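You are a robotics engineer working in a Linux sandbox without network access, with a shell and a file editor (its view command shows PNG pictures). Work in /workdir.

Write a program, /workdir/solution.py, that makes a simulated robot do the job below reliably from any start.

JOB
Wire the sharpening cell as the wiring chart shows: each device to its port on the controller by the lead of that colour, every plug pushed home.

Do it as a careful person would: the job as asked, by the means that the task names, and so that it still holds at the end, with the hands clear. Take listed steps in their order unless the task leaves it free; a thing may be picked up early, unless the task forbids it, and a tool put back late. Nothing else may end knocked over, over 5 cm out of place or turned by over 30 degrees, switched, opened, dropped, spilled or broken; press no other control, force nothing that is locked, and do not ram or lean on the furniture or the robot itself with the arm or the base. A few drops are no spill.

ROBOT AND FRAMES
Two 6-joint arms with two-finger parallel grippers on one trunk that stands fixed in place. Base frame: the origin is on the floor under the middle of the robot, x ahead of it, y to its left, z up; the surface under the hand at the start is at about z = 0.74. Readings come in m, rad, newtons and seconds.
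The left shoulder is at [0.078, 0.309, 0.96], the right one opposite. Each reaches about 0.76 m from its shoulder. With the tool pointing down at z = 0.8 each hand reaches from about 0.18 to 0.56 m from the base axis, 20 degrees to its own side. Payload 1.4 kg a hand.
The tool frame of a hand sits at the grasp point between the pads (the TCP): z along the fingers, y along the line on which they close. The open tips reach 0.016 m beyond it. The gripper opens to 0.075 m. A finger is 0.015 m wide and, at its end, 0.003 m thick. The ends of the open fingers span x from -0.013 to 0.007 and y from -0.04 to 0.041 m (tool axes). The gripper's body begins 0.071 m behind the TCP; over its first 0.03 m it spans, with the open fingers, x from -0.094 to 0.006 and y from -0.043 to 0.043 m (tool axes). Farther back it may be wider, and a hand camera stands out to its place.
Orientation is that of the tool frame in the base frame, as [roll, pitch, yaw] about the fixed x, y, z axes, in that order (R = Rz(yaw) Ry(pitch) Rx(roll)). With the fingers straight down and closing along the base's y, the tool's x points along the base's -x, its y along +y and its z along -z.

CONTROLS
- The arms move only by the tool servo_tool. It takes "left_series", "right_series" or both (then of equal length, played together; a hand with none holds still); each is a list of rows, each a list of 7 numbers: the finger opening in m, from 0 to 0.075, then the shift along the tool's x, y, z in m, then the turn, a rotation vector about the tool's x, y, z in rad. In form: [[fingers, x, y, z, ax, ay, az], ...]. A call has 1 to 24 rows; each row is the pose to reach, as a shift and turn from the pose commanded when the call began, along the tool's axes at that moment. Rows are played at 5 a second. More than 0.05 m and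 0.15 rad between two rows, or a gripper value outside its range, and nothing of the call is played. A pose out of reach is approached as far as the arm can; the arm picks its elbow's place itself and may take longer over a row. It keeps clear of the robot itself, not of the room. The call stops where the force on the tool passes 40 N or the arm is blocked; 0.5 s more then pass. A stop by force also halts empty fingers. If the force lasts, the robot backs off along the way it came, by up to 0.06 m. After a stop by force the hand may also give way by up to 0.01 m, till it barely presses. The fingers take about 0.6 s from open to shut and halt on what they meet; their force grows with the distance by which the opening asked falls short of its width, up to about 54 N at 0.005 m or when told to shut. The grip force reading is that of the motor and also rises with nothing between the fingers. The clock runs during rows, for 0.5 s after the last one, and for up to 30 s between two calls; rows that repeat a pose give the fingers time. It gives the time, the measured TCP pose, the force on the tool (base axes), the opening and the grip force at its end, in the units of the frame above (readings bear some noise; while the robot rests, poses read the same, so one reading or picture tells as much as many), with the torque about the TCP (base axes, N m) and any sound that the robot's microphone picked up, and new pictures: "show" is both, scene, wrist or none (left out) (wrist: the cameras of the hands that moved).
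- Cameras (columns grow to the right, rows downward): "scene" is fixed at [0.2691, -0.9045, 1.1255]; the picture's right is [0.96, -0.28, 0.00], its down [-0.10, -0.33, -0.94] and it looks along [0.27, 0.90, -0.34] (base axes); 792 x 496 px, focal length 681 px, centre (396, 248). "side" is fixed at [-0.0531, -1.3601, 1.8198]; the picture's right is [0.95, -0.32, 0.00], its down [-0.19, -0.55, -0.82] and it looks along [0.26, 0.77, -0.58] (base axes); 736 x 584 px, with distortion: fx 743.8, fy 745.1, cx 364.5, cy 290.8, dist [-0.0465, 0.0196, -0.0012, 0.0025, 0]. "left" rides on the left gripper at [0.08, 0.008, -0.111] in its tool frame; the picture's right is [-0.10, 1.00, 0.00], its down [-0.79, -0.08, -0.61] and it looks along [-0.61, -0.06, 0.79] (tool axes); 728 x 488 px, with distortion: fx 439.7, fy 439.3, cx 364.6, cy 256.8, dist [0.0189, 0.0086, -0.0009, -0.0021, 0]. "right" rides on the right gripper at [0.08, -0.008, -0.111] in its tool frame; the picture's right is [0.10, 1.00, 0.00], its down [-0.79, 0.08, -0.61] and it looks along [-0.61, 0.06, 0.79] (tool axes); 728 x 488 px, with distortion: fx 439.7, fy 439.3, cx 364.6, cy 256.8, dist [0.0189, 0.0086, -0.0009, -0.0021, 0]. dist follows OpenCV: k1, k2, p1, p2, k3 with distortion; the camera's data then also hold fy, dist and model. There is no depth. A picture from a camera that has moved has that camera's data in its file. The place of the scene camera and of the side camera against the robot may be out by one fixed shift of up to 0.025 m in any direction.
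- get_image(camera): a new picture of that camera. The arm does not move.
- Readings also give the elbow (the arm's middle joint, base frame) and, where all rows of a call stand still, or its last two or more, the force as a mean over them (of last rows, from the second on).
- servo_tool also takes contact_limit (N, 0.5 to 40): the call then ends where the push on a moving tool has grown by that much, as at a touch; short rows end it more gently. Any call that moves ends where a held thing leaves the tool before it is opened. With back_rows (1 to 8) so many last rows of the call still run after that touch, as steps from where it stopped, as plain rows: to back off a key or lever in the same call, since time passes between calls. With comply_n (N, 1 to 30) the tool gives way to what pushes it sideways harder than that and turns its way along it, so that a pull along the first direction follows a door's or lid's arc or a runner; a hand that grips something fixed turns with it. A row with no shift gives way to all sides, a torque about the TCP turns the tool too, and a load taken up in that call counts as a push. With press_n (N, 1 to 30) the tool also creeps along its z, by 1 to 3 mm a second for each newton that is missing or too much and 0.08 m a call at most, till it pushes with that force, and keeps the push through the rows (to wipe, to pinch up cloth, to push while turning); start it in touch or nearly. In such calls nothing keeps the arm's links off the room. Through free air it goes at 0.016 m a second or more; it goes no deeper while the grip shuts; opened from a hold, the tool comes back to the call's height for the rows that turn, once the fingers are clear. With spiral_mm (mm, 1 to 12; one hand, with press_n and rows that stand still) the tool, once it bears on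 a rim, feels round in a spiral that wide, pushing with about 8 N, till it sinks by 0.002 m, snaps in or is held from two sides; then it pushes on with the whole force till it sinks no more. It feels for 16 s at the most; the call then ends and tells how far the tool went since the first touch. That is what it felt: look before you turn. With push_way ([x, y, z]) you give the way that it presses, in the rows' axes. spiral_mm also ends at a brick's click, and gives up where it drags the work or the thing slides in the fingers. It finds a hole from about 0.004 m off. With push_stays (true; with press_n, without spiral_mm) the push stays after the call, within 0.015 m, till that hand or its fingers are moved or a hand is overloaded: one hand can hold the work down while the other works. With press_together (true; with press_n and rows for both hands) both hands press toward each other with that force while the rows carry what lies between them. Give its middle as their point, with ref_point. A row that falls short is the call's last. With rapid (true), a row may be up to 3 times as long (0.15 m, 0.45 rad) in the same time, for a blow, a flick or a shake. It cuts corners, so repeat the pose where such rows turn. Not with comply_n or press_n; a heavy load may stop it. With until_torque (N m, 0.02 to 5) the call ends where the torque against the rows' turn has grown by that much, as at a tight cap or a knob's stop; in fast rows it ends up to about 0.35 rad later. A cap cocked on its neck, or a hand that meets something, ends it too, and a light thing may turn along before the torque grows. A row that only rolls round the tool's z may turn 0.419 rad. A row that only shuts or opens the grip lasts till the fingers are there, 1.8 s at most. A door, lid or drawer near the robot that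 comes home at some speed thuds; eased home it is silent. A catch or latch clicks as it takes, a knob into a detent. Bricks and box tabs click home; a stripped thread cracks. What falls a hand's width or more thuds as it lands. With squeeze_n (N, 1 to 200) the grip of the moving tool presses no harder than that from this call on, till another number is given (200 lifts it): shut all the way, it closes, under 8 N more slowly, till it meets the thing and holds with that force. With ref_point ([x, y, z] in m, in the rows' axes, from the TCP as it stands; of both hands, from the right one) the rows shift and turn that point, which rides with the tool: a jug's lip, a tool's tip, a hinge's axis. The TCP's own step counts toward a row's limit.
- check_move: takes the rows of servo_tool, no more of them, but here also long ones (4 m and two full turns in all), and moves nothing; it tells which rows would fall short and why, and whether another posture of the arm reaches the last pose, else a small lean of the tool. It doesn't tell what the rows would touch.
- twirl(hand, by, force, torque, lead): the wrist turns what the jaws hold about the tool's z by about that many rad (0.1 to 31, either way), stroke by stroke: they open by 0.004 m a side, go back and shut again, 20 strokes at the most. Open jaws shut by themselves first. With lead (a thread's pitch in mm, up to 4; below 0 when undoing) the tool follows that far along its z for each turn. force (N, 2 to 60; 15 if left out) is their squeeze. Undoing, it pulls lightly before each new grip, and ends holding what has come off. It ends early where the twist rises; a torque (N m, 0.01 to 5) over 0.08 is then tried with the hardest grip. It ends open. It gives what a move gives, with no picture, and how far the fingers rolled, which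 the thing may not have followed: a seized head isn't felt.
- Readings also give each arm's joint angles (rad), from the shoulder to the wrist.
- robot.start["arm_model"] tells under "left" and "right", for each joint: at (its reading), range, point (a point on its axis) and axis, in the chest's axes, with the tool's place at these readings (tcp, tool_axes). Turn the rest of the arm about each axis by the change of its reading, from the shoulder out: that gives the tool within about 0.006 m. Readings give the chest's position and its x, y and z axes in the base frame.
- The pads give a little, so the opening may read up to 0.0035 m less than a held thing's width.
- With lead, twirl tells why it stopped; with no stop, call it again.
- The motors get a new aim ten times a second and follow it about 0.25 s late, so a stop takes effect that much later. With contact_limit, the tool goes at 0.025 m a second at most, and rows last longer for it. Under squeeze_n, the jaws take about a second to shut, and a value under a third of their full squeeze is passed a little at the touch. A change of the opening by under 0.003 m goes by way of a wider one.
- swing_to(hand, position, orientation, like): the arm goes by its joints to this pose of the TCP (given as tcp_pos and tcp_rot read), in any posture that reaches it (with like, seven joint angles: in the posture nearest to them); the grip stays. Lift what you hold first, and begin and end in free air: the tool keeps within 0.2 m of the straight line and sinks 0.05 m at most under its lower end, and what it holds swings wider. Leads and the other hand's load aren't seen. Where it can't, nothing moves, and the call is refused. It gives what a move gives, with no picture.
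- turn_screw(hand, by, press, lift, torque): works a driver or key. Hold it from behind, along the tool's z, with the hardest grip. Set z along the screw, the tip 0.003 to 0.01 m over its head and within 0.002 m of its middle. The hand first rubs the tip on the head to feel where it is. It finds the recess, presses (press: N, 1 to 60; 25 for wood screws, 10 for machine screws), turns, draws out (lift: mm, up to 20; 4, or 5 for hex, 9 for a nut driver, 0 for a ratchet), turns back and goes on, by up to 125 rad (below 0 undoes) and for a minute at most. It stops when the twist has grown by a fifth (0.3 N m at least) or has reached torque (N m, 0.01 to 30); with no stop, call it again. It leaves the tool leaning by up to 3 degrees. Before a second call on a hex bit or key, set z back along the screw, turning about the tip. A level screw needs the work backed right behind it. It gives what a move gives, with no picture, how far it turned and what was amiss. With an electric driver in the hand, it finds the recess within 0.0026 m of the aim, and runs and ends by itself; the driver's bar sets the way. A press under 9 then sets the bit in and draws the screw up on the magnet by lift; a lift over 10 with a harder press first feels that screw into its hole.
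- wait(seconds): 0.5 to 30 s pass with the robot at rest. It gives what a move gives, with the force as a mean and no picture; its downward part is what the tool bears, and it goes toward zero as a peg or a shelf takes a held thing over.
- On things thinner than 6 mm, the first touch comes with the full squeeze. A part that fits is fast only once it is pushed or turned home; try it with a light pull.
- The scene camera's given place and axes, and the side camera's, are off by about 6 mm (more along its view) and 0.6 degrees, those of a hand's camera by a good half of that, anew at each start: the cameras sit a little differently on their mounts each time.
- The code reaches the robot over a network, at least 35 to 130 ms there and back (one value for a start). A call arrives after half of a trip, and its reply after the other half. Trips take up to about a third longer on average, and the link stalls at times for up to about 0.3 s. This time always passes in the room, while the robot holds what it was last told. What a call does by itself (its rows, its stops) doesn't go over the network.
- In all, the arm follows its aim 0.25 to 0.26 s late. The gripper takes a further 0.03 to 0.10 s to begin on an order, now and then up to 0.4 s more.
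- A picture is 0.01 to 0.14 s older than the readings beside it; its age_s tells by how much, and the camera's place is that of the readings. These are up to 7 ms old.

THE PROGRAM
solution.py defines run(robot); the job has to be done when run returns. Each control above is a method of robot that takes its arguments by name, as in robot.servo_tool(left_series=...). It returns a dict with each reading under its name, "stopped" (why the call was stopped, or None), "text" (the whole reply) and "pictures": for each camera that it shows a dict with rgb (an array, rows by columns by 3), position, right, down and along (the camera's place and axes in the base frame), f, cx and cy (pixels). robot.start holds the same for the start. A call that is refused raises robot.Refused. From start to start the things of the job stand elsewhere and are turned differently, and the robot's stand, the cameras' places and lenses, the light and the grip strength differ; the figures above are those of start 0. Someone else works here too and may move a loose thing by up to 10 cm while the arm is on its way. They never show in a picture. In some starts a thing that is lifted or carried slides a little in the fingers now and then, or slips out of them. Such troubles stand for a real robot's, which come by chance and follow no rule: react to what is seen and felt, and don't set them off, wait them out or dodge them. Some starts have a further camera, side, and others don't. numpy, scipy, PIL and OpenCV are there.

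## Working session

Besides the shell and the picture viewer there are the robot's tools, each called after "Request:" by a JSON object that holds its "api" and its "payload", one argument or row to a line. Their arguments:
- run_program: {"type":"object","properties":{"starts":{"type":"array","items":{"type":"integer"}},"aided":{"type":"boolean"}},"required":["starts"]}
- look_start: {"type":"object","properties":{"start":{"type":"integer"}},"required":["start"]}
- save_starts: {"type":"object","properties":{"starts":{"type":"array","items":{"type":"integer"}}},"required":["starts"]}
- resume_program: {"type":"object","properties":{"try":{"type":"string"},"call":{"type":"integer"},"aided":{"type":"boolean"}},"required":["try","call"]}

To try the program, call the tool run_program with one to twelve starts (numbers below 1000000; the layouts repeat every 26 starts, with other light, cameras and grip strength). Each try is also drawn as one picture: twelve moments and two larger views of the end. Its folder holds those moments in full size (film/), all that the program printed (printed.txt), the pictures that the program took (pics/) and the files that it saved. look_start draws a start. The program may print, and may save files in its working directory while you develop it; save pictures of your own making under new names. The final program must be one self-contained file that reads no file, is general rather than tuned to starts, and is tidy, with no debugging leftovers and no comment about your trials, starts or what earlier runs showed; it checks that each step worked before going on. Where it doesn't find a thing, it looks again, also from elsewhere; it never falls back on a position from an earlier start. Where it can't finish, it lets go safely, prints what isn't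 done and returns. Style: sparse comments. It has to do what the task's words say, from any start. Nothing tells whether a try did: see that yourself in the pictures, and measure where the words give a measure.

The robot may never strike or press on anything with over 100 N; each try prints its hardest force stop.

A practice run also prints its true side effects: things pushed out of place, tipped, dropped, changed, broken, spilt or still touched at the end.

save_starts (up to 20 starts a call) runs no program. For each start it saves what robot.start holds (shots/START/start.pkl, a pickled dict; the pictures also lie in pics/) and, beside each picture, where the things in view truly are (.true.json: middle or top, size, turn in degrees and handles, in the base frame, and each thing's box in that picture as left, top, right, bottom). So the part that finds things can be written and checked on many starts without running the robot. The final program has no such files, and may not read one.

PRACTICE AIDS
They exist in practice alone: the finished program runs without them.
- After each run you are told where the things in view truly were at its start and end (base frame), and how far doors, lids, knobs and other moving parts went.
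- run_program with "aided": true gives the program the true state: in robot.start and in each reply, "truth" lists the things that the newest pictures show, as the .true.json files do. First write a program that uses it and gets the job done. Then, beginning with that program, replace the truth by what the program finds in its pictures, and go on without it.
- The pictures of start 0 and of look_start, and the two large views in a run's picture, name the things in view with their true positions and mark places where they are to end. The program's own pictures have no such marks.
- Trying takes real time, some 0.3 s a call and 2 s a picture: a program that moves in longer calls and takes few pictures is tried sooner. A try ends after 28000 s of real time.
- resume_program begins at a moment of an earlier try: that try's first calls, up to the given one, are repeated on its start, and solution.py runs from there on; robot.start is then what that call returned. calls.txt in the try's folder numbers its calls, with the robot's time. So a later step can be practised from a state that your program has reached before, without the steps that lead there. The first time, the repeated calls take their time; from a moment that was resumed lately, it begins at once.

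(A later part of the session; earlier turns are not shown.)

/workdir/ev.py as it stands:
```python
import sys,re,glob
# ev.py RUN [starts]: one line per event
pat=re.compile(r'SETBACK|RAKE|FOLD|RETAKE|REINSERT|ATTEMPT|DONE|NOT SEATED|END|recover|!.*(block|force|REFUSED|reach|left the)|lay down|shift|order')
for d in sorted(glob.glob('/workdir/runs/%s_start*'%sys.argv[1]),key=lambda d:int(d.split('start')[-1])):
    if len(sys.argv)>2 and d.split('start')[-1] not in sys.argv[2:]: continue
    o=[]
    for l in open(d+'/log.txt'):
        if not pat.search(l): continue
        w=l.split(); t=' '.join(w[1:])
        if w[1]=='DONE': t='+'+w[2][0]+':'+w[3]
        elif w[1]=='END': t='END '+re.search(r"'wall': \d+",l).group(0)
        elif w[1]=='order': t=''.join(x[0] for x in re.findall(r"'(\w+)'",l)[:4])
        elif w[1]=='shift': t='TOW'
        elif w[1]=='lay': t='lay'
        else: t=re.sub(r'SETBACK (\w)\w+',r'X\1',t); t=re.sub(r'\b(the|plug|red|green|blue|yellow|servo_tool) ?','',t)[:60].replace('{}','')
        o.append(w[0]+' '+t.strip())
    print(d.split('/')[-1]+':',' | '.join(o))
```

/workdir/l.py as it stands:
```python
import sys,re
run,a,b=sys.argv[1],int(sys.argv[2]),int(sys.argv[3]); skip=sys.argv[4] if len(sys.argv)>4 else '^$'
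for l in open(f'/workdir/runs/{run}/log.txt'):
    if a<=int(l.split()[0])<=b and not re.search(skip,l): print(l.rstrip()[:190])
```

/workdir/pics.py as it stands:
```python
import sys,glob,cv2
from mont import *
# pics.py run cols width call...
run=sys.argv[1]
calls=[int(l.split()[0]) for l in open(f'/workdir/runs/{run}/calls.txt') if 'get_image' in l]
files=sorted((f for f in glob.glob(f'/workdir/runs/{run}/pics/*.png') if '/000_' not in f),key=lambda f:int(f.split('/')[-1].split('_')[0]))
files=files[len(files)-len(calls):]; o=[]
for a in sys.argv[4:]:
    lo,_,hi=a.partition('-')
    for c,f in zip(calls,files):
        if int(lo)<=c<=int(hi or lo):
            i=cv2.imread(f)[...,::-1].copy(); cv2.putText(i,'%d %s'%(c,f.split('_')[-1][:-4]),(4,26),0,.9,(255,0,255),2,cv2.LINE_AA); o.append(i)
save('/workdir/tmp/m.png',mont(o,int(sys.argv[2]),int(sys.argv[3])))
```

Request:
{"api": "run_program", "payload": {
  "starts": [38,39,40,41,42,43,44,45,46,47,56,61],
  "aided": true
}}

```text
start 38: the program ran to its end; ended at 1170 s after 804 calls; force stops 0; side effects: none; picture: runs/039_start38/film.png
truly, at the start (base frame, m): blue lead middle [0.723, 0.125, 0.742]; blue plug middle [0.637, 0.214, 0.745], turned -102.0 degrees; blue plug middle [0.609, 0.077, 0.745], turned -102.0 degrees; yellow lead middle [0.693, -0.033, 0.743]; yellow plug middle [0.58, 0.024, 0.746], turned -82.0 degrees; yellow plug middle [0.6, -0.114, 0.746], turned -82.0 degrees; green lead middle [0.627, -0.205, 0.743]; green plug middle [0.514, -0.148, 0.746], turned -83.0 degrees; green plug middle [0.531, -0.287, 0.746], turned -83.0 degrees; red lead middle [0.68, -0.394, 0.743]; red plug middle [0.556, -0.398, 0.746], turned -54.0 degrees; red plug middle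 [0.638, -0.511, 0.746], turned -54.0 degrees; door lever middle [0.139, 0.522, 1.021], turned to -0.0 degrees (shut 0.0, open 40.0)
truly, at the end (base frame, m): blue lead middle [0.367, 0.103, 0.846]; blue plug middle [0.405, -0.025, 0.784], turned 1.0 degrees; blue plug middle [0.405, 0.189, 0.784], turned 0.0 degrees; yellow lead middle [0.448, -0.053, 0.824]; yellow plug middle [0.405, 0.07, 0.782], turned 81.0 degrees; yellow plug middle [0.405, -0.151, 0.782], turned -92.0 degrees; green lead middle [0.448, -0.219, 0.853]; green plug middle [0.405, -0.109, 0.782], turned -22.0 degrees; green plug middle [0.405, -0.33, 0.782], turned -148.0 degrees; red lead middle [0.392, -0.381, 0.82]; red plug middle [0.405, -0.236, 0.785], turned 18.0 degrees; red plug middle [0.405, -0.449, 0.784], turned 1.0 degrees; door lever middle [0.139, 0.522, 1.021], turned to -0.0 degrees (shut 0.0, open 40.0)
truly, parts that move: door lever turns from 0 (shut) to 40 (open) degrees: -0 at the start, -0 to -0 on the way, -0 at the end
All four leads are plugged in.

start 39: the program ran to its end; ended at 2661 s after 1715 calls; force stops 6, the hardest at 47 N; side effects: none; picture: runs/039_start39/film.png
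truly, at the start (base frame, m): blue lead middle [0.613, 0.422, 0.742]; blue plug middle [0.491, 0.445, 0.745], turned -67.0 degrees; blue plug middle [0.547, 0.317, 0.745], turned -67.0 degrees; yellow lead middle [0.695, 0.134, 0.744]; yellow plug middle [0.573, 0.142, 0.746], turned -60.0 degrees; yellow plug middle [0.642, 0.021, 0.746], turned -60.0 degrees; green lead middle [0.663, -0.015, 0.743]; green plug middle [0.57, 0.071, 0.746], turned -99.0 degrees; green plug middle [0.548, -0.068, 0.746], turned -99.0 degrees; red lead middle [0.639, -0.295, 0.743]; red plug middle [0.543, -0.217, 0.746], turned -95.0 degrees; red plug middle [0.531, -0.357, 0.746], turned -95.0 degrees
truly, at the end (base frame, m): blue lead middle [0.414, 0.246, 0.845]; blue plug middle [0.404, 0.125, 0.785], turned -180.0 degrees; blue plug middle [0.406, 0.34, 0.784], turned 179.0 degrees; yellow lead middle [0.38, 0.116, 0.806]; yellow plug middle [0.405, -0.001, 0.782], turned -46.0 degrees; yellow plug middle [0.405, 0.22, 0.782], turned 81.0 degrees; green lead middle [0.391, -0.078, 0.798]; green plug middle [0.405, 0.041, 0.782], turned -63.0 degrees; green plug middle [0.405, -0.18, 0.782], turned 86.0 degrees; red lead middle [0.403, -0.2, 0.798]; red plug middle [0.405, -0.085, 0.784], turned 109.0 degrees; red plug middle [0.405, -0.3, 0.784], turned -89.0 degrees
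truly, parts that move: door lever turns from 0 (shut) to 40 (open) degrees: -0 at the start, -0 to 7 on the way, -0 at the end; door turns from 0 (shut) to 100 (open) degrees: 0 at the start, 0 to 0.1 on the way, 0.1 at the end
All four leads are plugged in.

start 40: the program ran to its end; ended at 1174 s after 786 calls; force stops 0; side effects: none; picture: runs/039_start40/film.png
truly, at the start (base frame, m): blue lead middle [0.713, 0.153, 0.742]; blue plug middle [0.607, 0.219, 0.745], turned -87.0 degrees; blue plug middle [0.614, 0.079, 0.745], turned -87.0 degrees; yellow lead middle [0.711, -0.147, 0.745]; yellow plug middle [0.613, -0.067, 0.746], turned -95.0 degrees; yellow plug middle [0.6, -0.207, 0.746], turned -95.0 degrees; green lead middle [0.67, -0.168, 0.743]; green plug middle [0.556, -0.115, 0.746], turned -81.0 degrees; green plug middle [0.578, -0.254, 0.746], turned -81.0 degrees; red lead middle [0.73, -0.449, 0.743]; red plug middle [0.672, -0.339, 0.746], turned -118.0 degrees; red plug middle [0.606, -0.463, 0.746], turned -118.0 degrees
truly, at the end (base frame, m): blue lead middle [0.391, 0.1, 0.806]; blue plug middle [0.405, -0.025, 0.784], turned 178.0 degrees; blue plug middle [0.405, 0.19, 0.784], turned 0.0 degrees; yellow lead middle [0.447, -0.053, 0.813]; yellow plug middle [0.405, 0.07, 0.782], turned 80.0 degrees; yellow plug middle [0.405, -0.151, 0.782], turned -92.0 degrees; green lead middle [0.458, -0.208, 0.827]; green plug middle [0.405, -0.109, 0.782], turned -21.0 degrees; green plug middle [0.405, -0.33, 0.782], turned 20.0 degrees; red lead middle [0.445, -0.343, 0.862]; red plug middle [0.405, -0.236, 0.784], turned -60.0 degrees; red plug middle [0.405, -0.45, 0.784], turned 0.0 degrees;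 door lever middle [0.139, 0.522, 1.021], turned to -0.0 degrees (shut 0.0, open 40.0)
truly, parts that move: door lever turns from 0 (shut) to 40 (open) degrees: -0 at the start, -0 to -0 on the way, -0 at the end
All four leads are plugged in.

start 41: the program ran to its end; ended at 1348 s after 939 calls; force stops 0; side effects: none; picture: runs/039_start41/film.png
truly, at the start (base frame, m): blue lead middle [0.713, 0.139, 0.744]; blue plug middle [0.616, 0.217, 0.745], turned -94.0 degrees; blue plug middle [0.606, 0.077, 0.745], turned -94.0 degrees; yellow lead middle [0.625, 0.077, 0.744]; yellow plug middle [0.511, 0.13, 0.746], turned -81.0 degrees; yellow plug middle [0.533, -0.008, 0.746], turned -80.0 degrees; green lead middle [0.622, -0.024, 0.743]; green plug middle [0.537, 0.069, 0.746], turned -104.0 degrees; green plug middle [0.503, -0.067, 0.746], turned -104.0 degrees; red lead middle [0.722, -0.336, 0.743]; red plug middle [0.638, -0.242, 0.746], turned -103.0 degrees; red plug middle [0.606, -0.378, 0.746], turned -103.0 degrees
truly, at the end (base frame, m): blue lead middle [0.408, 0.168, 0.812]; blue plug middle [0.355, 0.288, 0.785], turned 180.0 degrees; blue plug middle [0.355, 0.075, 0.784], turned -179.0 degrees; yellow lead middle [0.384, 0.037, 0.827]; yellow plug middle [0.355, 0.17, 0.782], turned 50.0 degrees; yellow plug middle [0.355, -0.051, 0.782], turned -140.0 degrees; green lead middle [0.396, -0.113, 0.827]; green plug middle [0.355, -0.009, 0.782], turned -39.0 degrees; green plug middle [0.355, -0.23, 0.782], turned 130.0 degrees; red lead middle [0.347, -0.264, 0.838]; red plug middle [0.355, -0.135, 0.784], turned 59.0 degrees; red plug middle [0.355, -0.35, 0.785], turned -1.0 degrees
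truly, parts that move: socket switch turns from -7 (shut) to 7 (open) degrees: -7 at the start, -7 to -7 on the way, -7 at the end; second socket switch turns from -7 (shut) to 7 (open) degrees: 7 at the start, 7 to 7 on the way, 7 at the end; door lever turns from 0 (shut) to 40 (open) degrees: -0 at the start, -0 to -0 on the way, -0 at the end
All four leads are plugged in.

start 42: the program ran to its end; ended at 1386 s after 998 calls; force stops 0; side effects: none; picture: runs/039_start42/film.png
truly, at the start (base frame, m): blue lead middle [0.667, 0.379, 0.742]; blue plug middle [0.561, 0.444, 0.745], turned -87.0 degrees; blue plug middle [0.568, 0.304, 0.745], turned -87.0 degrees; yellow lead middle [0.652, 0.138, 0.743]; yellow plug middle [0.529, 0.163, 0.746], turned -67.0 degrees; yellow plug middle [0.582, 0.033, 0.746], turned -66.0 degrees; green lead middle [0.659, 0.083, 0.744]; green plug middle [0.535, 0.091, 0.746], turned -61.0 degrees; green plug middle [0.603, -0.031, 0.746], turned -58.0 degrees; red lead middle [0.656, -0.147, 0.743]; red plug middle [0.535, -0.12, 0.746], turned -69.0 degrees; red plug middle [0.587, -0.25, 0.746], turned -69.0 degrees; door lever middle [0.139, 0.672, 1.021], turned to -0.0 degrees (shut 0.0, open 40.0)
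truly, at the end (base frame, m): blue lead middle [0.405, 0.245, 0.837]; blue plug middle [0.406, 0.125, 0.784], turned -179.0 degrees; blue plug middle [0.405, 0.34, 0.784], turned 1.0 degrees; yellow lead middle [0.364, 0.122, 0.848]; yellow plug middle [0.405, -0.001, 0.782], turned -38.0 degrees; yellow plug middle [0.405, 0.22, 0.782], turned 90.0 degrees; green lead middle [0.353, -0.069, 0.826]; green plug middle [0.405, 0.041, 0.782], turned -63.0 degrees; green plug middle [0.405, -0.18, 0.782], turned -141.0 degrees; red lead middle [0.364, -0.209, 0.839]; red plug middle [0.405, -0.3, 0.784], turned 90.0 degrees; red plug middle [0.405, -0.085, 0.784], turned -101.0 degrees; door lever middle [0.139, 0.672, 1.021], turned to -0.0 degrees (shut 0.0, open 40.0)
truly, parts that move: door lever turns from 0 (shut) to 40 (open) degrees: -0 at the start, -0 to -0 on the way, -0 at the end
All four leads are plugged in.

start 43: the program ran to its end; ended at 1520 s after 1026 calls; force stops 0; side effects: none; picture: runs/039_start43/film.png
truly, at the start (base frame, m): blue lead middle [0.72, 0.19, 0.742]; blue plug middle [0.666, 0.259, 0.745], turned -123.0 degrees; blue plug middle [0.589, 0.142, 0.745], turned -123.0 degrees; yellow lead middle [0.671, -0.041, 0.743]; yellow plug middle [0.591, 0.065, 0.747], turned -112.0 degrees; yellow plug middle [0.557, -0.069, 0.746], turned -115.0 degrees; green lead middle [0.673, -0.014, 0.744]; green plug middle [0.545, -0.001, 0.746], turned -64.0 degrees; green plug middle [0.608, -0.116, 0.746], turned -66.0 degrees; red lead middle [0.703, -0.305, 0.743]; red plug middle [0.605, -0.23, 0.746], turned -93.0 degrees; red plug middle [0.597, -0.369, 0.746], turned -93.0 degrees
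truly, at the end (base frame, m): blue lead middle [0.446, 0.133, 0.821]; blue plug middle [0.405, 0.025, 0.784], turned 180.0 degrees; blue plug middle [0.405, 0.24, 0.784], turned 179.0 degrees; yellow lead middle [0.454, 0.018, 0.843]; yellow plug middle [0.405, -0.101, 0.782], turned 73.0 degrees; yellow plug middle [0.405, 0.12, 0.782], turned 19.0 degrees; green lead middle [0.462, -0.175, 0.819]; green plug middle [0.405, -0.059, 0.782], turned -16.0 degrees; green plug middle [0.405, -0.28, 0.782], turned -88.0 degrees; red lead middle [0.441, -0.299, 0.8]; red plug middle [0.405, -0.185, 0.784], turned -41.0 degrees; red plug middle [0.405, -0.4, 0.784], turned 89.0 degrees
truly, parts that move: door lever turns from 0 (shut) to 40 (open) degrees: -0 at the start, -0 to -0 on the way, -0 at the end
All four leads are plugged in.

start 44: the program ran to its end; ended at 2160 s after 1522 calls; force stops 1, the hardest at 64 N; side effects: none; picture: runs/039_start44/film.png
truly, at the start (base frame, m): blue lead middle [0.647, 0.319, 0.742]; blue plug middle [0.556, 0.403, 0.745], turned -99.0 degrees; blue plug middle [0.535, 0.265, 0.745], turned -99.0 degrees; yellow lead middle [0.705, 0.058, 0.744]; yellow plug middle [0.646, 0.116, 0.746], turned -113.0 degrees; yellow plug middle [0.59, -0.012, 0.746], turned -113.0 degrees; green lead middle [0.68, -0.183, 0.743]; green plug middle [0.634, -0.066, 0.746], turned -125.0 degrees; green plug middle [0.554, -0.18, 0.746], turned -125.0 degrees; red lead middle [0.69, -0.35, 0.743]; red plug middle [0.605, -0.26, 0.746], turned -103.0 degrees; red plug middle [0.574, -0.396, 0.746], turned -103.0 degrees
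truly, at the end (base frame, m): blue lead middle [0.433, 0.184, 0.827]; blue plug middle [0.406, 0.289, 0.784], turned -180.0 degrees; blue plug middle [0.405, 0.075, 0.784], turned -178.0 degrees; yellow lead middle [0.443, 0.056, 0.827]; yellow plug middle [0.405, 0.17, 0.782], turned -148.0 degrees; yellow plug middle [0.405, -0.051, 0.782], turned -170.0 degrees; green lead middle [0.425, -0.135, 0.804]; green plug middle [0.405, -0.23, 0.782], turned -148.0 degrees; green plug middle [0.405, -0.009, 0.782], turned -141.0 degrees; red lead middle [0.385, -0.248, 0.839]; red plug middle [0.405, -0.35, 0.784], turned 0.0 degrees; red plug middle [0.405, -0.135, 0.784], turned -79.0 degrees; door lever middle [0.139, 0.622, 1.021], turned to -0.0 degrees (shut 0.0, open 40.0)
truly, parts that move: door lever turns from 0 (shut) to 40 (open) degrees: -0 at the start, -0 to -0 on the way, -0 at the end
All four leads are plugged in.

start 45: the program ran to its end; ended at 1223 s after 874 calls; force stops 1, the hardest at 40 N; side effects: none; picture: runs/039_start45/film.png
truly, at the start (base frame, m): blue lead middle [0.719, 0.196, 0.743]; blue plug middle [0.635, 0.248, 0.745], turned -100.0 degrees; blue plug middle [0.611, 0.11, 0.745], turned -100.0 degrees; yellow lead middle [0.647, 0.097, 0.744]; yellow plug middle [0.522, 0.113, 0.746], turned -63.0 degrees; yellow plug middle [0.584, -0.013, 0.747], turned -63.0 degrees; green lead middle [0.621, -0.031, 0.743]; green plug middle [0.527, 0.053, 0.746], turned -98.0 degrees; green plug middle [0.507, -0.086, 0.746], turned -98.0 degrees; red lead middle [0.661, -0.324, 0.743]; red plug middle [0.571, -0.238, 0.746], turned -99.0 degrees; red plug middle [0.548, -0.376, 0.746], turned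 -99.0 degrees
truly, at the end (base frame, m): blue lead middle [0.458, 0.174, 0.815]; blue plug middle [0.405, 0.289, 0.785], turned -179.0 degrees; blue plug middle [0.406, 0.075, 0.785], turned -178.0 degrees; yellow lead middle [0.421, 0.071, 0.822]; yellow plug middle [0.405, 0.17, 0.782], turned -151.0 degrees; yellow plug middle [0.405, -0.051, 0.782], turned -121.0 degrees; green lead middle [0.403, -0.151, 0.808]; green plug middle [0.405, -0.23, 0.782], turned 179.0 degrees; green plug middle [0.405, -0.01, 0.782], turned -140.0 degrees; red lead middle [0.395, -0.255, 0.8]; red plug middle [0.405, -0.35, 0.784], turned -180.0 degrees; red plug middle [0.405, -0.135, 0.784], turned -161.0 degrees
truly, parts that move: door lever turns from 0 (shut) to 40 (open) degrees: -0 at the start, -0 to -0 on the way, -0 at the end
All four leads are plugged in.

start 46: the program ran to its end; ended at 2474 s after 1556 calls; force stops 0; side effects: none; picture: runs/039_start46/film.png
truly, at the start (base frame, m): blue lead middle [0.689, 0.32, 0.742]; blue plug middle [0.611, 0.417, 0.745], turned -107.0 degrees; blue plug middle [0.57, 0.284, 0.745], turned -107.0 degrees; yellow lead middle [0.694, 0.078, 0.743]; yellow plug middle [0.57, 0.084, 0.746], turned -61.0 degrees; yellow plug middle [0.638, -0.038, 0.746], turned -61.0 degrees; green lead middle [0.708, -0.07, 0.744]; green plug middle [0.599, 0.015, 0.746], turned -67.0 degrees; green plug middle [0.653, -0.114, 0.746], turned -67.0 degrees; red lead middle [0.653, -0.328, 0.743]; red plug middle [0.562, -0.244, 0.746], turned -98.0 degrees; red plug middle [0.542, -0.382, 0.746], turned -98.0 degrees
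truly, at the end (base frame, m): blue lead middle [0.439, 0.226, 0.837]; blue plug middle [0.405, 0.125, 0.784], turned -178.0 degrees; blue plug middle [0.405, 0.339, 0.784], turned 1.0 degrees; yellow lead middle [0.394, 0.128, 0.797]; yellow plug middle [0.405, -0.001, 0.782], turned -39.0 degrees; yellow plug middle [0.405, 0.22, 0.782], turned 0.0 degrees; green lead middle [0.437, -0.085, 0.852]; green plug middle [0.405, 0.041, 0.782], turned -30.0 degrees; green plug middle [0.405, -0.18, 0.782], turned -1.0 degrees; red lead middle [0.421, -0.186, 0.842]; red plug middle [0.405, -0.085, 0.784], turned -20.0 degrees; red plug middle [0.405, -0.3, 0.784], turned 90.0 degrees; door lever middle [0.139, 0.672, 1.021], turned to -0.0 degrees (shut 0.0, open 40.0)
truly, parts that move: door lever turns from 0 (shut) to 40 (open) degrees: -0 at the start, -0 to -0 on the way, -0 at the end; second socket switch turns from -7 (shut) to 7 (open) degrees: 7 at the start, 7 to 7 on the way, 7 at the end; socket switch turns from -7 (shut) to 7 (open) degrees: -7 at the start, -7 to -7 on the way, -7 at the end
All four leads are plugged in.

start 47: the program ran to its end; ended at 1152 s after 783 calls; force stops 0; side effects: none; picture: runs/039_start47/film.png
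truly, at the start (base frame, m): blue lead middle [0.694, 0.392, 0.742]; blue plug middle [0.57, 0.404, 0.745], turned -61.0 degrees; blue plug middle [0.638, 0.281, 0.745], turned -61.0 degrees; yellow lead middle [0.716, 0.105, 0.743]; yellow plug middle [0.629, 0.144, 0.746], turned -85.0 degrees; yellow plug middle [0.641, 0.005, 0.746], turned -85.0 degrees; green lead middle [0.638, -0.012, 0.757]; green plug middle [0.588, 0.099, 0.746], turned -93.0 degrees; green plug middle [0.579, -0.041, 0.746], turned -93.0 degrees; red lead middle [0.691, -0.134, 0.743]; red plug middle [0.574, -0.079, 0.746], turned -75.0 degrees; red plug middle [0.61, -0.214, 0.746], turned -75.0 degrees; door lever middle [0.139, 0.672, 1.021], turned to -0.0 degrees (shut 0.0, open 40.0)
truly, at the end (base frame, m): blue lead middle [0.403, 0.233, 0.842]; blue plug middle [0.405, 0.34, 0.785], turned 180.0 degrees; blue plug middle [0.405, 0.125, 0.784], turned 179.0 degrees; yellow lead middle [0.376, 0.126, 0.841]; yellow plug middle [0.405, -0.001, 0.782], turned -38.0 degrees; yellow plug middle [0.405, 0.22, 0.782], turned 81.0 degrees; green lead middle [0.442, -0.075, 0.82]; green plug middle [0.405, 0.041, 0.782], turned -50.0 degrees; green plug middle [0.405, -0.18, 0.782], turned 92.0 degrees; red lead middle [0.458, -0.194, 0.834]; red plug middle [0.405, -0.085, 0.784], turned -9.0 degrees; red plug middle [0.405, -0.3, 0.784], turned -90.0 degrees; door lever middle [0.139, 0.672, 1.021], turned to -0.0 degrees (shut 0.0, open 40.0)
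truly, parts that move: door lever turns from 0 (shut) to 40 (open) degrees: -0 at the start, -0 to -0 on the way, -0 at the end
All four leads are plugged in.

start 56: the program ran to its end; ended at 1151 s after 805 calls; force stops 0; side effects: none; picture: runs/039_start56/film.png
truly, at the start (base frame, m): blue lead middle [0.632, 0.162, 0.743]; blue plug middle [0.542, 0.185, 0.745], turned -85.0 degrees; blue plug middle [0.555, 0.046, 0.745], turned -85.0 degrees; yellow lead middle [0.601, 0.022, 0.743]; yellow plug middle [0.495, 0.092, 0.746], turned -80.0 degrees; yellow plug middle [0.519, -0.046, 0.746], turned -80.0 degrees; green lead middle [0.6, -0.191, 0.745]; green plug middle [0.507, -0.137, 0.746], turned -95.0 degrees; green plug middle [0.495, -0.277, 0.746], turned -95.0 degrees; red lead middle [0.549, -0.27, 0.743]; red plug middle [0.464, -0.18, 0.746], turned -102.0 degrees; red plug middle [0.434, -0.317, 0.746], turned -102.0 degrees
truly, at the end (base frame, m): blue lead middle [0.307, 0.123, 0.8]; blue plug middle [0.305, 0.24, 0.784], turned 0.0 degrees; blue plug middle [0.305, 0.024, 0.784], turned -180.0 degrees; yellow lead middle [0.309, -0.013, 0.841]; yellow plug middle [0.305, 0.12, 0.782], turned 51.0 degrees; yellow plug middle [0.305, -0.101, 0.782], turned -161.0 degrees; green lead middle [0.337, -0.155, 0.813]; green plug middle [0.305, -0.059, 0.782], turned -59.0 degrees; green plug middle [0.305, -0.28, 0.782], turned -20.0 degrees; red lead middle [0.33, -0.282, 0.868]; red plug middle [0.305, -0.185, 0.784], turned -60.0 degrees; red plug middle [0.305, -0.4, 0.784], turned 40.0 degrees; door lever middle [0.039, 0.572, 1.021], turned to -0.0 degrees (shut 0.0, open 40.0)
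truly, parts that move: door lever turns from 0 (shut) to 40 (open) degrees: -0 at the start, -0 to -0 on the way, -0 at the end
All four leads are plugged in.

start 61: the program ran to its end; ended at 1211 s after 825 calls; force stops 0; side effects: none; picture: runs/039_start61/film.png
truly, at the start (base frame, m): blue lead middle [0.711, 0.321, 0.742]; blue plug middle [0.588, 0.334, 0.745], turned -62.0 degrees; blue plug middle [0.654, 0.211, 0.745], turned -62.0 degrees; yellow lead middle [0.652, 0.005, 0.743]; yellow plug middle [0.607, 0.123, 0.746], turned -125.0 degrees; yellow plug middle [0.526, 0.009, 0.746], turned -126.0 degrees; green lead middle [0.714, -0.12, 0.744]; green plug middle [0.621, -0.034, 0.746], turned -86.0 degrees; green plug middle [0.631, -0.174, 0.746], turned -86.0 degrees; red lead middle [0.664, -0.252, 0.743]; red plug middle [0.545, -0.218, 0.746], turned -72.0 degrees; red plug middle [0.588, -0.351, 0.746], turned -72.0 degrees; door lever middle [0.139, 0.622, 1.021], turned to -0.0 degrees (shut 0.0, open 40.0)
truly, at the end (base frame, m): blue lead middle [0.453, 0.182, 0.843]; blue plug middle [0.405, 0.29, 0.784], turned -180.0 degrees; blue plug middle [0.406, 0.075, 0.784], turned -179.0 degrees; yellow lead middle [0.431, 0.066, 0.789]; yellow plug middle [0.405, 0.17, 0.782], turned -101.0 degrees; yellow plug middle [0.405, -0.051, 0.782], turned -170.0 degrees; green lead middle [0.434, -0.131, 0.796]; green plug middle [0.405, -0.009, 0.782], turned -22.0 degrees; green plug middle [0.405, -0.23, 0.781], turned -89.0 degrees; red lead middle [0.435, -0.26, 0.8]; red plug middle [0.405, -0.35, 0.784], turned 180.0 degrees; red plug middle [0.405, -0.135, 0.784], turned -98.0 degrees; door lever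 middle [0.139, 0.622, 1.021], turned to -0.0 degrees (shut 0.0, open 40.0)
truly, parts that move: door lever turns from 0 (shut) to 40 (open) degrees: -0 at the start, -0 to -0 on the way, -0 at the end
All four leads are plugged in.
```

```bash
cd /workdir; python3 ev.py 039 | sed -E 's/ \| [0-9]+ \+[a-z]:[A-Za-z0-9]+/ +/g'; grep -H "in jaws" runs/039*/log.txt | awk '{printf "%s:%s:%s ", substr($1,15,2), $2, $NF}' 
```

```text
039_start38: 35 gybr + + + + + + + + | 804 END 'wall': 1882
039_start39: 35 ygbr + + + + + | 607 ATTEMPT failed is held badly for its socket + + | 753 Xr lies badly for hands | 765 TOW | 801 ! stopped in row 9 (left hand): force on tool passed its lim | 803 ATTEMPT failed left arm was stopped on its way | 806 ! stopped in row 5 (left hand): force on tool passed its lim | 808 ATTEMPT failed left arm was stopped on its way | 813 Xr lies badly for hands | 826 TOW | 826 Xr cable is out of reach | 839 TOW | 839 Xr cable is out of reach | 869 Xr no loose is in sight | 880 TOW | 903 Xr right arm cannot reach a pose | 917 TOW | 949 Xr is no longer where it was | 967 NOT SEATED CAM | 967 NOT SEATED MOTOR | 989 Xb is not between fingers | 989 lay + | 1153 ! None {'left hand out of reach': "row 13 (row 13: arm would | 1155 ATTEMPT failed left arm was stopped on its way | 1158 ! None {'left hand out of reach': "row 10 (row 10: arm would | 1160 ATTEMPT failed left arm was stopped on its way | 1169 ! None {'left hand out of reach': "row 3 (row 3: arm would m | 1171 ATTEMPT failed left arm was stopped on its way | 1175 ! None {'left hand out of reach': "row 8 (row 8: arm would m | 1176 ! REFUSED swing_to it found no way re; nothing moved | 1177 ATTEMPT failed left arm was stopped on its way | 1182 ! None {'left hand out of reach': "row 15 (row 15: arm would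 | 1184 ATTEMPT failed left arm was stopped on its way | 1188 ! REFUSED swing_to it found no way re; nothing moved | 1189 ATTEMPT failed right arm was stopped on its way | 1193 Xr no loose is in sight | 1205 TOW | 1267 ATTEMPT failed something holds back + | 1347 Xr fingers do not get down to | 1360 TOW | 1392 Xr is no longer where it was | 1407 ! stopped in row 16 (left hand): arm was blocked; commanded | 1409 ATTEMPT failed left arm was stopped on its way | 1418 ! None {'left hand out of reach': "row 5 (row 5: arm would m | 1420 ATTEMPT failed left arm was stopped on its way | 1425 ! None {'left hand out of reach': "row 7 (row 7: arm would m | 1426 ! REFUSED swing_to it found no way re; nothing moved | 1427 ATTEMPT failed left arm was stopped on its way | 1431 Xr no loose is in sight | 1442 TOW | 1489 RETAKE has shifted in fingers | 1490 Xr hands cannot pass | 1490 lay | 1526 Xr fingers do not get down to | 1529 ! stopped in row 6 (right hand): force on tool passed its li | 1531 in recover: right arm was stopped on its way | 1535 ! stopped in row 6 (right hand): force on tool passed its li | 1537 in recover: right arm was stopped on its way | 1541 ! stopped in row 6 (right hand): force on tool passed its li | 1543 in recover: right arm was stopped on its way | 1547 ! stopped in row 6 (right hand): force on tool passed its li | 1549 in recover: right arm was stopped on its way | 1559 TOW | 1614 RETAKE fingers caught more than | 1626 RETAKE other hand does not make out + | 1712 END 'wall': 4315
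039_start40: 35 ygbr + | 137 Xy is not between fingers + + + + + + + | 786 END 'wall': 2000
039_start41: 35 bygr + + + + + + + | 641 ! REFUSED swing_to it found no way re; nothing moved | 643 ! REFUSED swing_to it found no way re; nothing moved | 643 ! REFUSED swing_to it found no way re; nothing moved | 643 ! REFUSED swing_to it found no way re; nothing moved | 643 ! REFUSED swing_to it found no way re; nothing moved | 644 Xr right arm was stopped on its way | 645 lay + | 780 ! None {'left hand out of reach': "row 6 (row 6: arm would m | 782 ATTEMPT failed left arm was stopped on its way | 791 NOT SEATED MOTOR | 799 ATTEMPT failed right arm was stopped on its way | 810 Xr lies badly for hands | 822 TOW + | 920 ! None {'left hand out of reach': "row 14 (row 14: arm would | 922 ATTEMPT failed left arm was stopped on its way | 934 END 'wall': 2209
039_start42: 35 gybr + | 178 ATTEMPT failed something holds back | 275 ATTEMPT failed did not go into lamp | 379 ATTEMPT failed did not go into lamp | 381 Xg does not go into lamp | 381 lay + + + + + + + | 998 END 'wall': 2381
039_start43: 35 brgy + | 125 Xb is no longer where it was | 163 RETAKE fingers caught more than + + | 379 RETAKE fingers caught more than + + + | 642 Xy is no longer where it was | 671 Xy another cable is caught with | 704 Xy fingers do not get down to | 717 TOW + | 824 Xy right arm cannot reach a pose | 856 RETAKE is not seen in fingers | 857 Xy is not seen in fingers | 857 lay + | 948 NOT SEATED CAM + | 1026 END 'wall': 2602
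039_start44: 35 gybr + + + + | 403 Xb lies badly for hands | 416 TOW + | 538 Xb lies badly for hands | 551 TOW | 649 ! None {'left hand out of reach': "row 1 (row 1: arm would m | 670 ! None {'left hand out of reach': "row 2 (row 2: arm would m | 714 ! None {'left hand out of reach': "row 1 (row 1: arm would m | 718 ATTEMPT failed did not go into camera | 749 ! None {'left hand out of reach': "row 2 (row 2: arm would m | 805 ! None {'left hand out of reach': "row 2 (row 2: arm would m | 809 ATTEMPT failed did not go into camera | 840 ! None {'left hand out of reach': "row 2 (row 2: arm would m | 862 ! None {'left hand out of reach': "row 1 (row 1: arm would m | 883 ! None {'left hand out of reach': "row 1 (row 1: arm would m | 901 ! None {'left hand out of reach': "row 2 (row 2: arm would m | 905 ATTEMPT failed did not go into camera | 907 Xb does not go into camera | 907 lay | 930 Xb is no longer where it was | 943 TOW | 975 Xb hands cannot pass | 975 lay | 997 Xb is no longer where it was | 1021 Xb is no longer where it was | 1036 TOW | 1044 ! stopped in row 14 (left hand): force on tool passed its li | 1046 Xb left arm was stopped on its way + + | 1299 RETAKE fingers caught more than | 1317 RETAKE fingers caught more than | 1334 RETAKE fingers caught more than | 1339 Xb hands cannot pass | 1339 lay | 1392 RETAKE fingers caught more than | 1431 RETAKE fingers caught more than + | 1522 END 'wall': 3768
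039_start45: 35 bygr | 112 ! stopped in row 3 (right hand): force on tool passed its li + + + + + + + + | 774 NOT SEATED MOTOR | 814 RAKE (1.000 0.027 0.000) -4.49 0.045 + | 874 END 'wall': 2174
039_start46: 35 ygbr + + | 227 RETAKE left arm cannot reach a pose + + | 423 RAKE (-0.803 0.596 0.000) -4.49 0.045 + | 504 Xb hands cannot pass | 504 lay | 546 ! REFUSED swing_to it found no way re; nothing moved | 547 RETAKE right arm was stopped on its way | 549 ! REFUSED swing_to it found no way re; nothing moved | 551 ! REFUSED swing_to it found no way re; nothing moved | 551 ! REFUSED swing_to it found no way re; nothing moved | 552 Xb right arm was stopped on its way | 554 ! REFUSED swing_to it found no way re; nothing moved | 556 ! REFUSED swing_to it found no way re; nothing moved | 557 in recover: right arm was stopped on its way | 558 ! REFUSED swing_to it found no way re; nothing moved | 561 ! REFUSED swing_to it found no way re; nothing moved | 563 ! REFUSED swing_to it found no way re; nothing moved | 564 in recover: right arm was stopped on its way | 565 ! REFUSED swing_to it found no way re; nothing moved | 565 ! REFUSED swing_to it found no way re; nothing moved | 568 ! REFUSED swing_to it found no way re; nothing moved | 570 ! REFUSED swing_to it found no way re; nothing moved | 571 in recover: right arm was stopped on its way | 572 ! REFUSED swing_to it found no way re; nothing moved | 575 ! REFUSED swing_to it found no way re; nothing moved | 575 ! REFUSED swing_to it found no way re; nothing moved | 577 ! REFUSED swing_to it found no way re; nothing moved | 578 in recover: right arm was stopped on its way | 579 ! REFUSED swing_to it found no way re; nothing moved | 580 lay | 581 ! None {'left hand out of reach': 'row 1 (row 1: arm would m | 582 ! REFUSED swing_to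 it found no way re; nothing moved | 582 ! REFUSED swing_to it found no way re; nothing moved | 582 ! REFUSED swing_to it found no way re; nothing moved | 582 ! REFUSED swing_to it found no way re; nothing moved | 582 in recover: left arm was stopped on its way | 583 lay | 584 ! None {'left hand out of reach': 'row 1 (row 1: arm would m | 586 in recover: left arm was stopped on its way | 587 lay | 588 ! None {'left hand out of reach': 'row 2 (row 2: arm would m | 590 in recover: left arm was stopped on its way | 591 ! None {'left hand out of reach': 'row 2 (row 2: arm would m | 632 Xb no loose is in sight | 644 TOW | 680 Xb is not between fingers | 694 Xb is no longer where it was | 731 Xb fingers do not get down to | 745 TOW | 795 Xb fingers do not get down to + | 894 Xr lies badly for hands | 907 Xr cable is not in sight | 916 Xr lies badly for hands | 930 Xr cable is not in sight | 939 Xr lies badly for hands | 954 TOW | 975 Xr is out of reach | 988 Xr cable is not in sight | 1001 Xb lies badly for hands | 1013 TOW | 1104 ATTEMPT failed is held badly for its socket + | 1209 Xr lies badly for hands | 1223 Xr cable is not in sight | 1232 Xr lies badly for hands | 1246 Xr cable is not in sight | 1258 Xr is out of reach | 1271 Xr cable is not in sight | 1284 Xr cable is not in sight | 1303 Xr lies badly for hands | 1316 Xr cable is not in sight | 1325 Xr lies badly for hands | 1339 Xr cable is not in sight | 1352 Xr right arm cannot reach a pose | 1365 Xr is out of reach | 1379 Xr cable is not in sight | 1399 Xr lies badly for hands | 1415 TOW + | 1534 END 'wall': 3666
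039_start47: 35 gybr + + + + + | 479 Xb lies badly for hands | 494 TOW + + + | 783 END 'wall': 1982
039_start56: 39 gbyr | 88 RAKE (-0.936 -0.352 0.000) -4.50 0.045 + | 147 ! None {'left hand out of reach': 'row 8 (row 8: arm would m | 149 RETAKE left arm was stopped on its way + + + + + + + | 805 END 'wall': 1985
039_start61: 35 gybr + + + + + + + | 685 Xr lies badly for hands | 700 TOW + | 825 END 'wall': 2046
39:in:22 43:664:682 43:666:907 47:528:1040 47:530:12 
```

```bash
cd /workdir && python3 l.py 039_start39 738 816 '  fit|label|overlain 0|settle' | cut -c1-175; grep -h " UP " runs/039_start39/log.txt | awk '$1>700 && $1<1000' | tr '\n' ';'; python3 pics.py 039_start39 3 1500 749 753 759 765 798 813
```

```text
 738   UP r -0.086 4 tilt 4
 739   UP r -0.086 0 tilt 5
 739    ! servo_tool None {'heard': 'snap'}
 742 push 4:-3.9 8:-5.9 11:-10.4 relaxed -8.72 True TRUE (-0.6 2.9 1.7) tilt 4 yaw -101.0
 742 DONE red MOTOR (0.186 0.982 0.027)
 751 find red 0 right [] 1 TRUE [0.504, -0.184, 0.746] t90 y-164.0 z[0.74, 0.753] [0.404, -0.086, 0.784] t3 y-101.0 z[0.761, 0.808]
 753 find red 1 right ['(0.503 -0.186 0.747)'] 0 TRUE [0.504, -0.184, 0.746] t90 y-164.0 z[0.74, 0.753] [0.404, -0.086, 0.784] t3 y-101.0 z[0.761, 0.808]
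 753   option (0.503 -0.186 0.747) left True inf [np.float64(0.0)]
 753   option (0.503 -0.186 0.747) left False inf [15]
 753   option (0.503 -0.186 0.747) right True inf [15]
 753   option (0.503 -0.186 0.747) right False inf [np.float64(0.0)]
 753 SETBACK red the red plug lies badly for the hands
 765 shift red (0.503 -0.186 0.747) 125 22 3.53
 772 tow right (0.494 -0.113 0.755) (-5.1 -3.4 4.7) gap 0
 772 tow to (0.286 0.020 0.767) 3.15
 782 find red 0 right [] 0 TRUE [0.511, -0.166, 0.749] t90 y33.0 z[0.74, 0.758] [0.406, -0.085, 0.784] t3 y-101.0 z[0.761, 0.808]
 785 find red 1 right [] 4 TRUE [0.511, -0.166, 0.749] t90 y33.0 z[0.74, 0.758] [0.406, -0.085, 0.784] t3 y-101.0 z[0.761, 0.808]
 789 find red 2 left [] 6 TRUE [0.511, -0.166, 0.749] t90 y33.0 z[0.74, 0.758] [0.406, -0.085, 0.784] t3 y-101.0 z[0.761, 0.808]
 791 find red 3 left [] 9 TRUE [0.511, -0.166, 0.749] t90 y33.0 z[0.74, 0.758] [0.406, -0.085, 0.784] t3 y-101.0 z[0.761, 0.808]
 793 find red 4 left [] 10 TRUE [0.511, -0.166, 0.749] t90 y33.0 z[0.74, 0.758] [0.406, -0.085, 0.784] t3 y-101.0 z[0.761, 0.808]
 795 find red 5 left [] 13 TRUE [0.511, -0.166, 0.749] t90 y33.0 z[0.74, 0.758] [0.406, -0.085, 0.784] t3 y-101.0 z[0.761, 0.808]
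 797 find red 6 left [] 16 TRUE [0.511, -0.166, 0.749] t90 y33.0 z[0.74, 0.758] [0.406, -0.085, 0.784] t3 y-101.0 z[0.761, 0.808]
 800 find red 7 left [] 19 TRUE [0.511, -0.166, 0.749] t90 y33.0 z[0.74, 0.758] [0.406, -0.085, 0.784] t3 y-101.0 z[0.761, 0.808]
 801    ! servo_tool stopped in row 9 (left hand): the force on the tool passed its limit at 40 N (the readings are from after the stop); the commanded pose is now the measure
 803 ATTEMPT failed the left arm was stopped on its way
 805 find red 8 left [] 22 TRUE [0.511, -0.166, 0.749] t90 y33.0 z[0.74, 0.758] [0.406, -0.085, 0.784] t3 y-101.0 z[0.761, 0.808]
 806    ! servo_tool stopped in row 5 (left hand): the force on the tool passed its limit at 40 N (the readings are from after the stop); the commanded pose is now the measure
 808 ATTEMPT failed the left arm was stopped on its way
 811 find red 9 left [] 26 TRUE [0.511, -0.166, 0.749] t90 y33.0 z[0.74, 0.758] [0.406, -0.085, 0.784] t3 y-101.0 z[0.761, 0.808]
 813 find red 10 left ['(0.208 0.620 0.871)'] 26 TRUE [0.511, -0.166, 0.749] t90 y33.0 z[0.74, 0.758] [0.406, -0.085, 0.784] t3 y-101.0 z[0.761, 0.808]
 813     overlain (0.000) 0
 813   option (0.208 0.620 0.871) left True 18.36 [np.float64(0.0)]
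 813     overlain (0.000) 0
 813   option (0.208 0.620 0.871) left False 13.65 [15]
 813   option (0.208 0.620 0.871) right True inf [15]
 813   option (0.208 0.620 0.871) right False inf [np.float64(0.0)]
 813 SETBACK red the red plug lies badly for the hands
 738   UP r -0.086 4 tilt 4; 739   UP r -0.086 0 tilt 5; 893   UP r -0.086 3 tilt 4;
```

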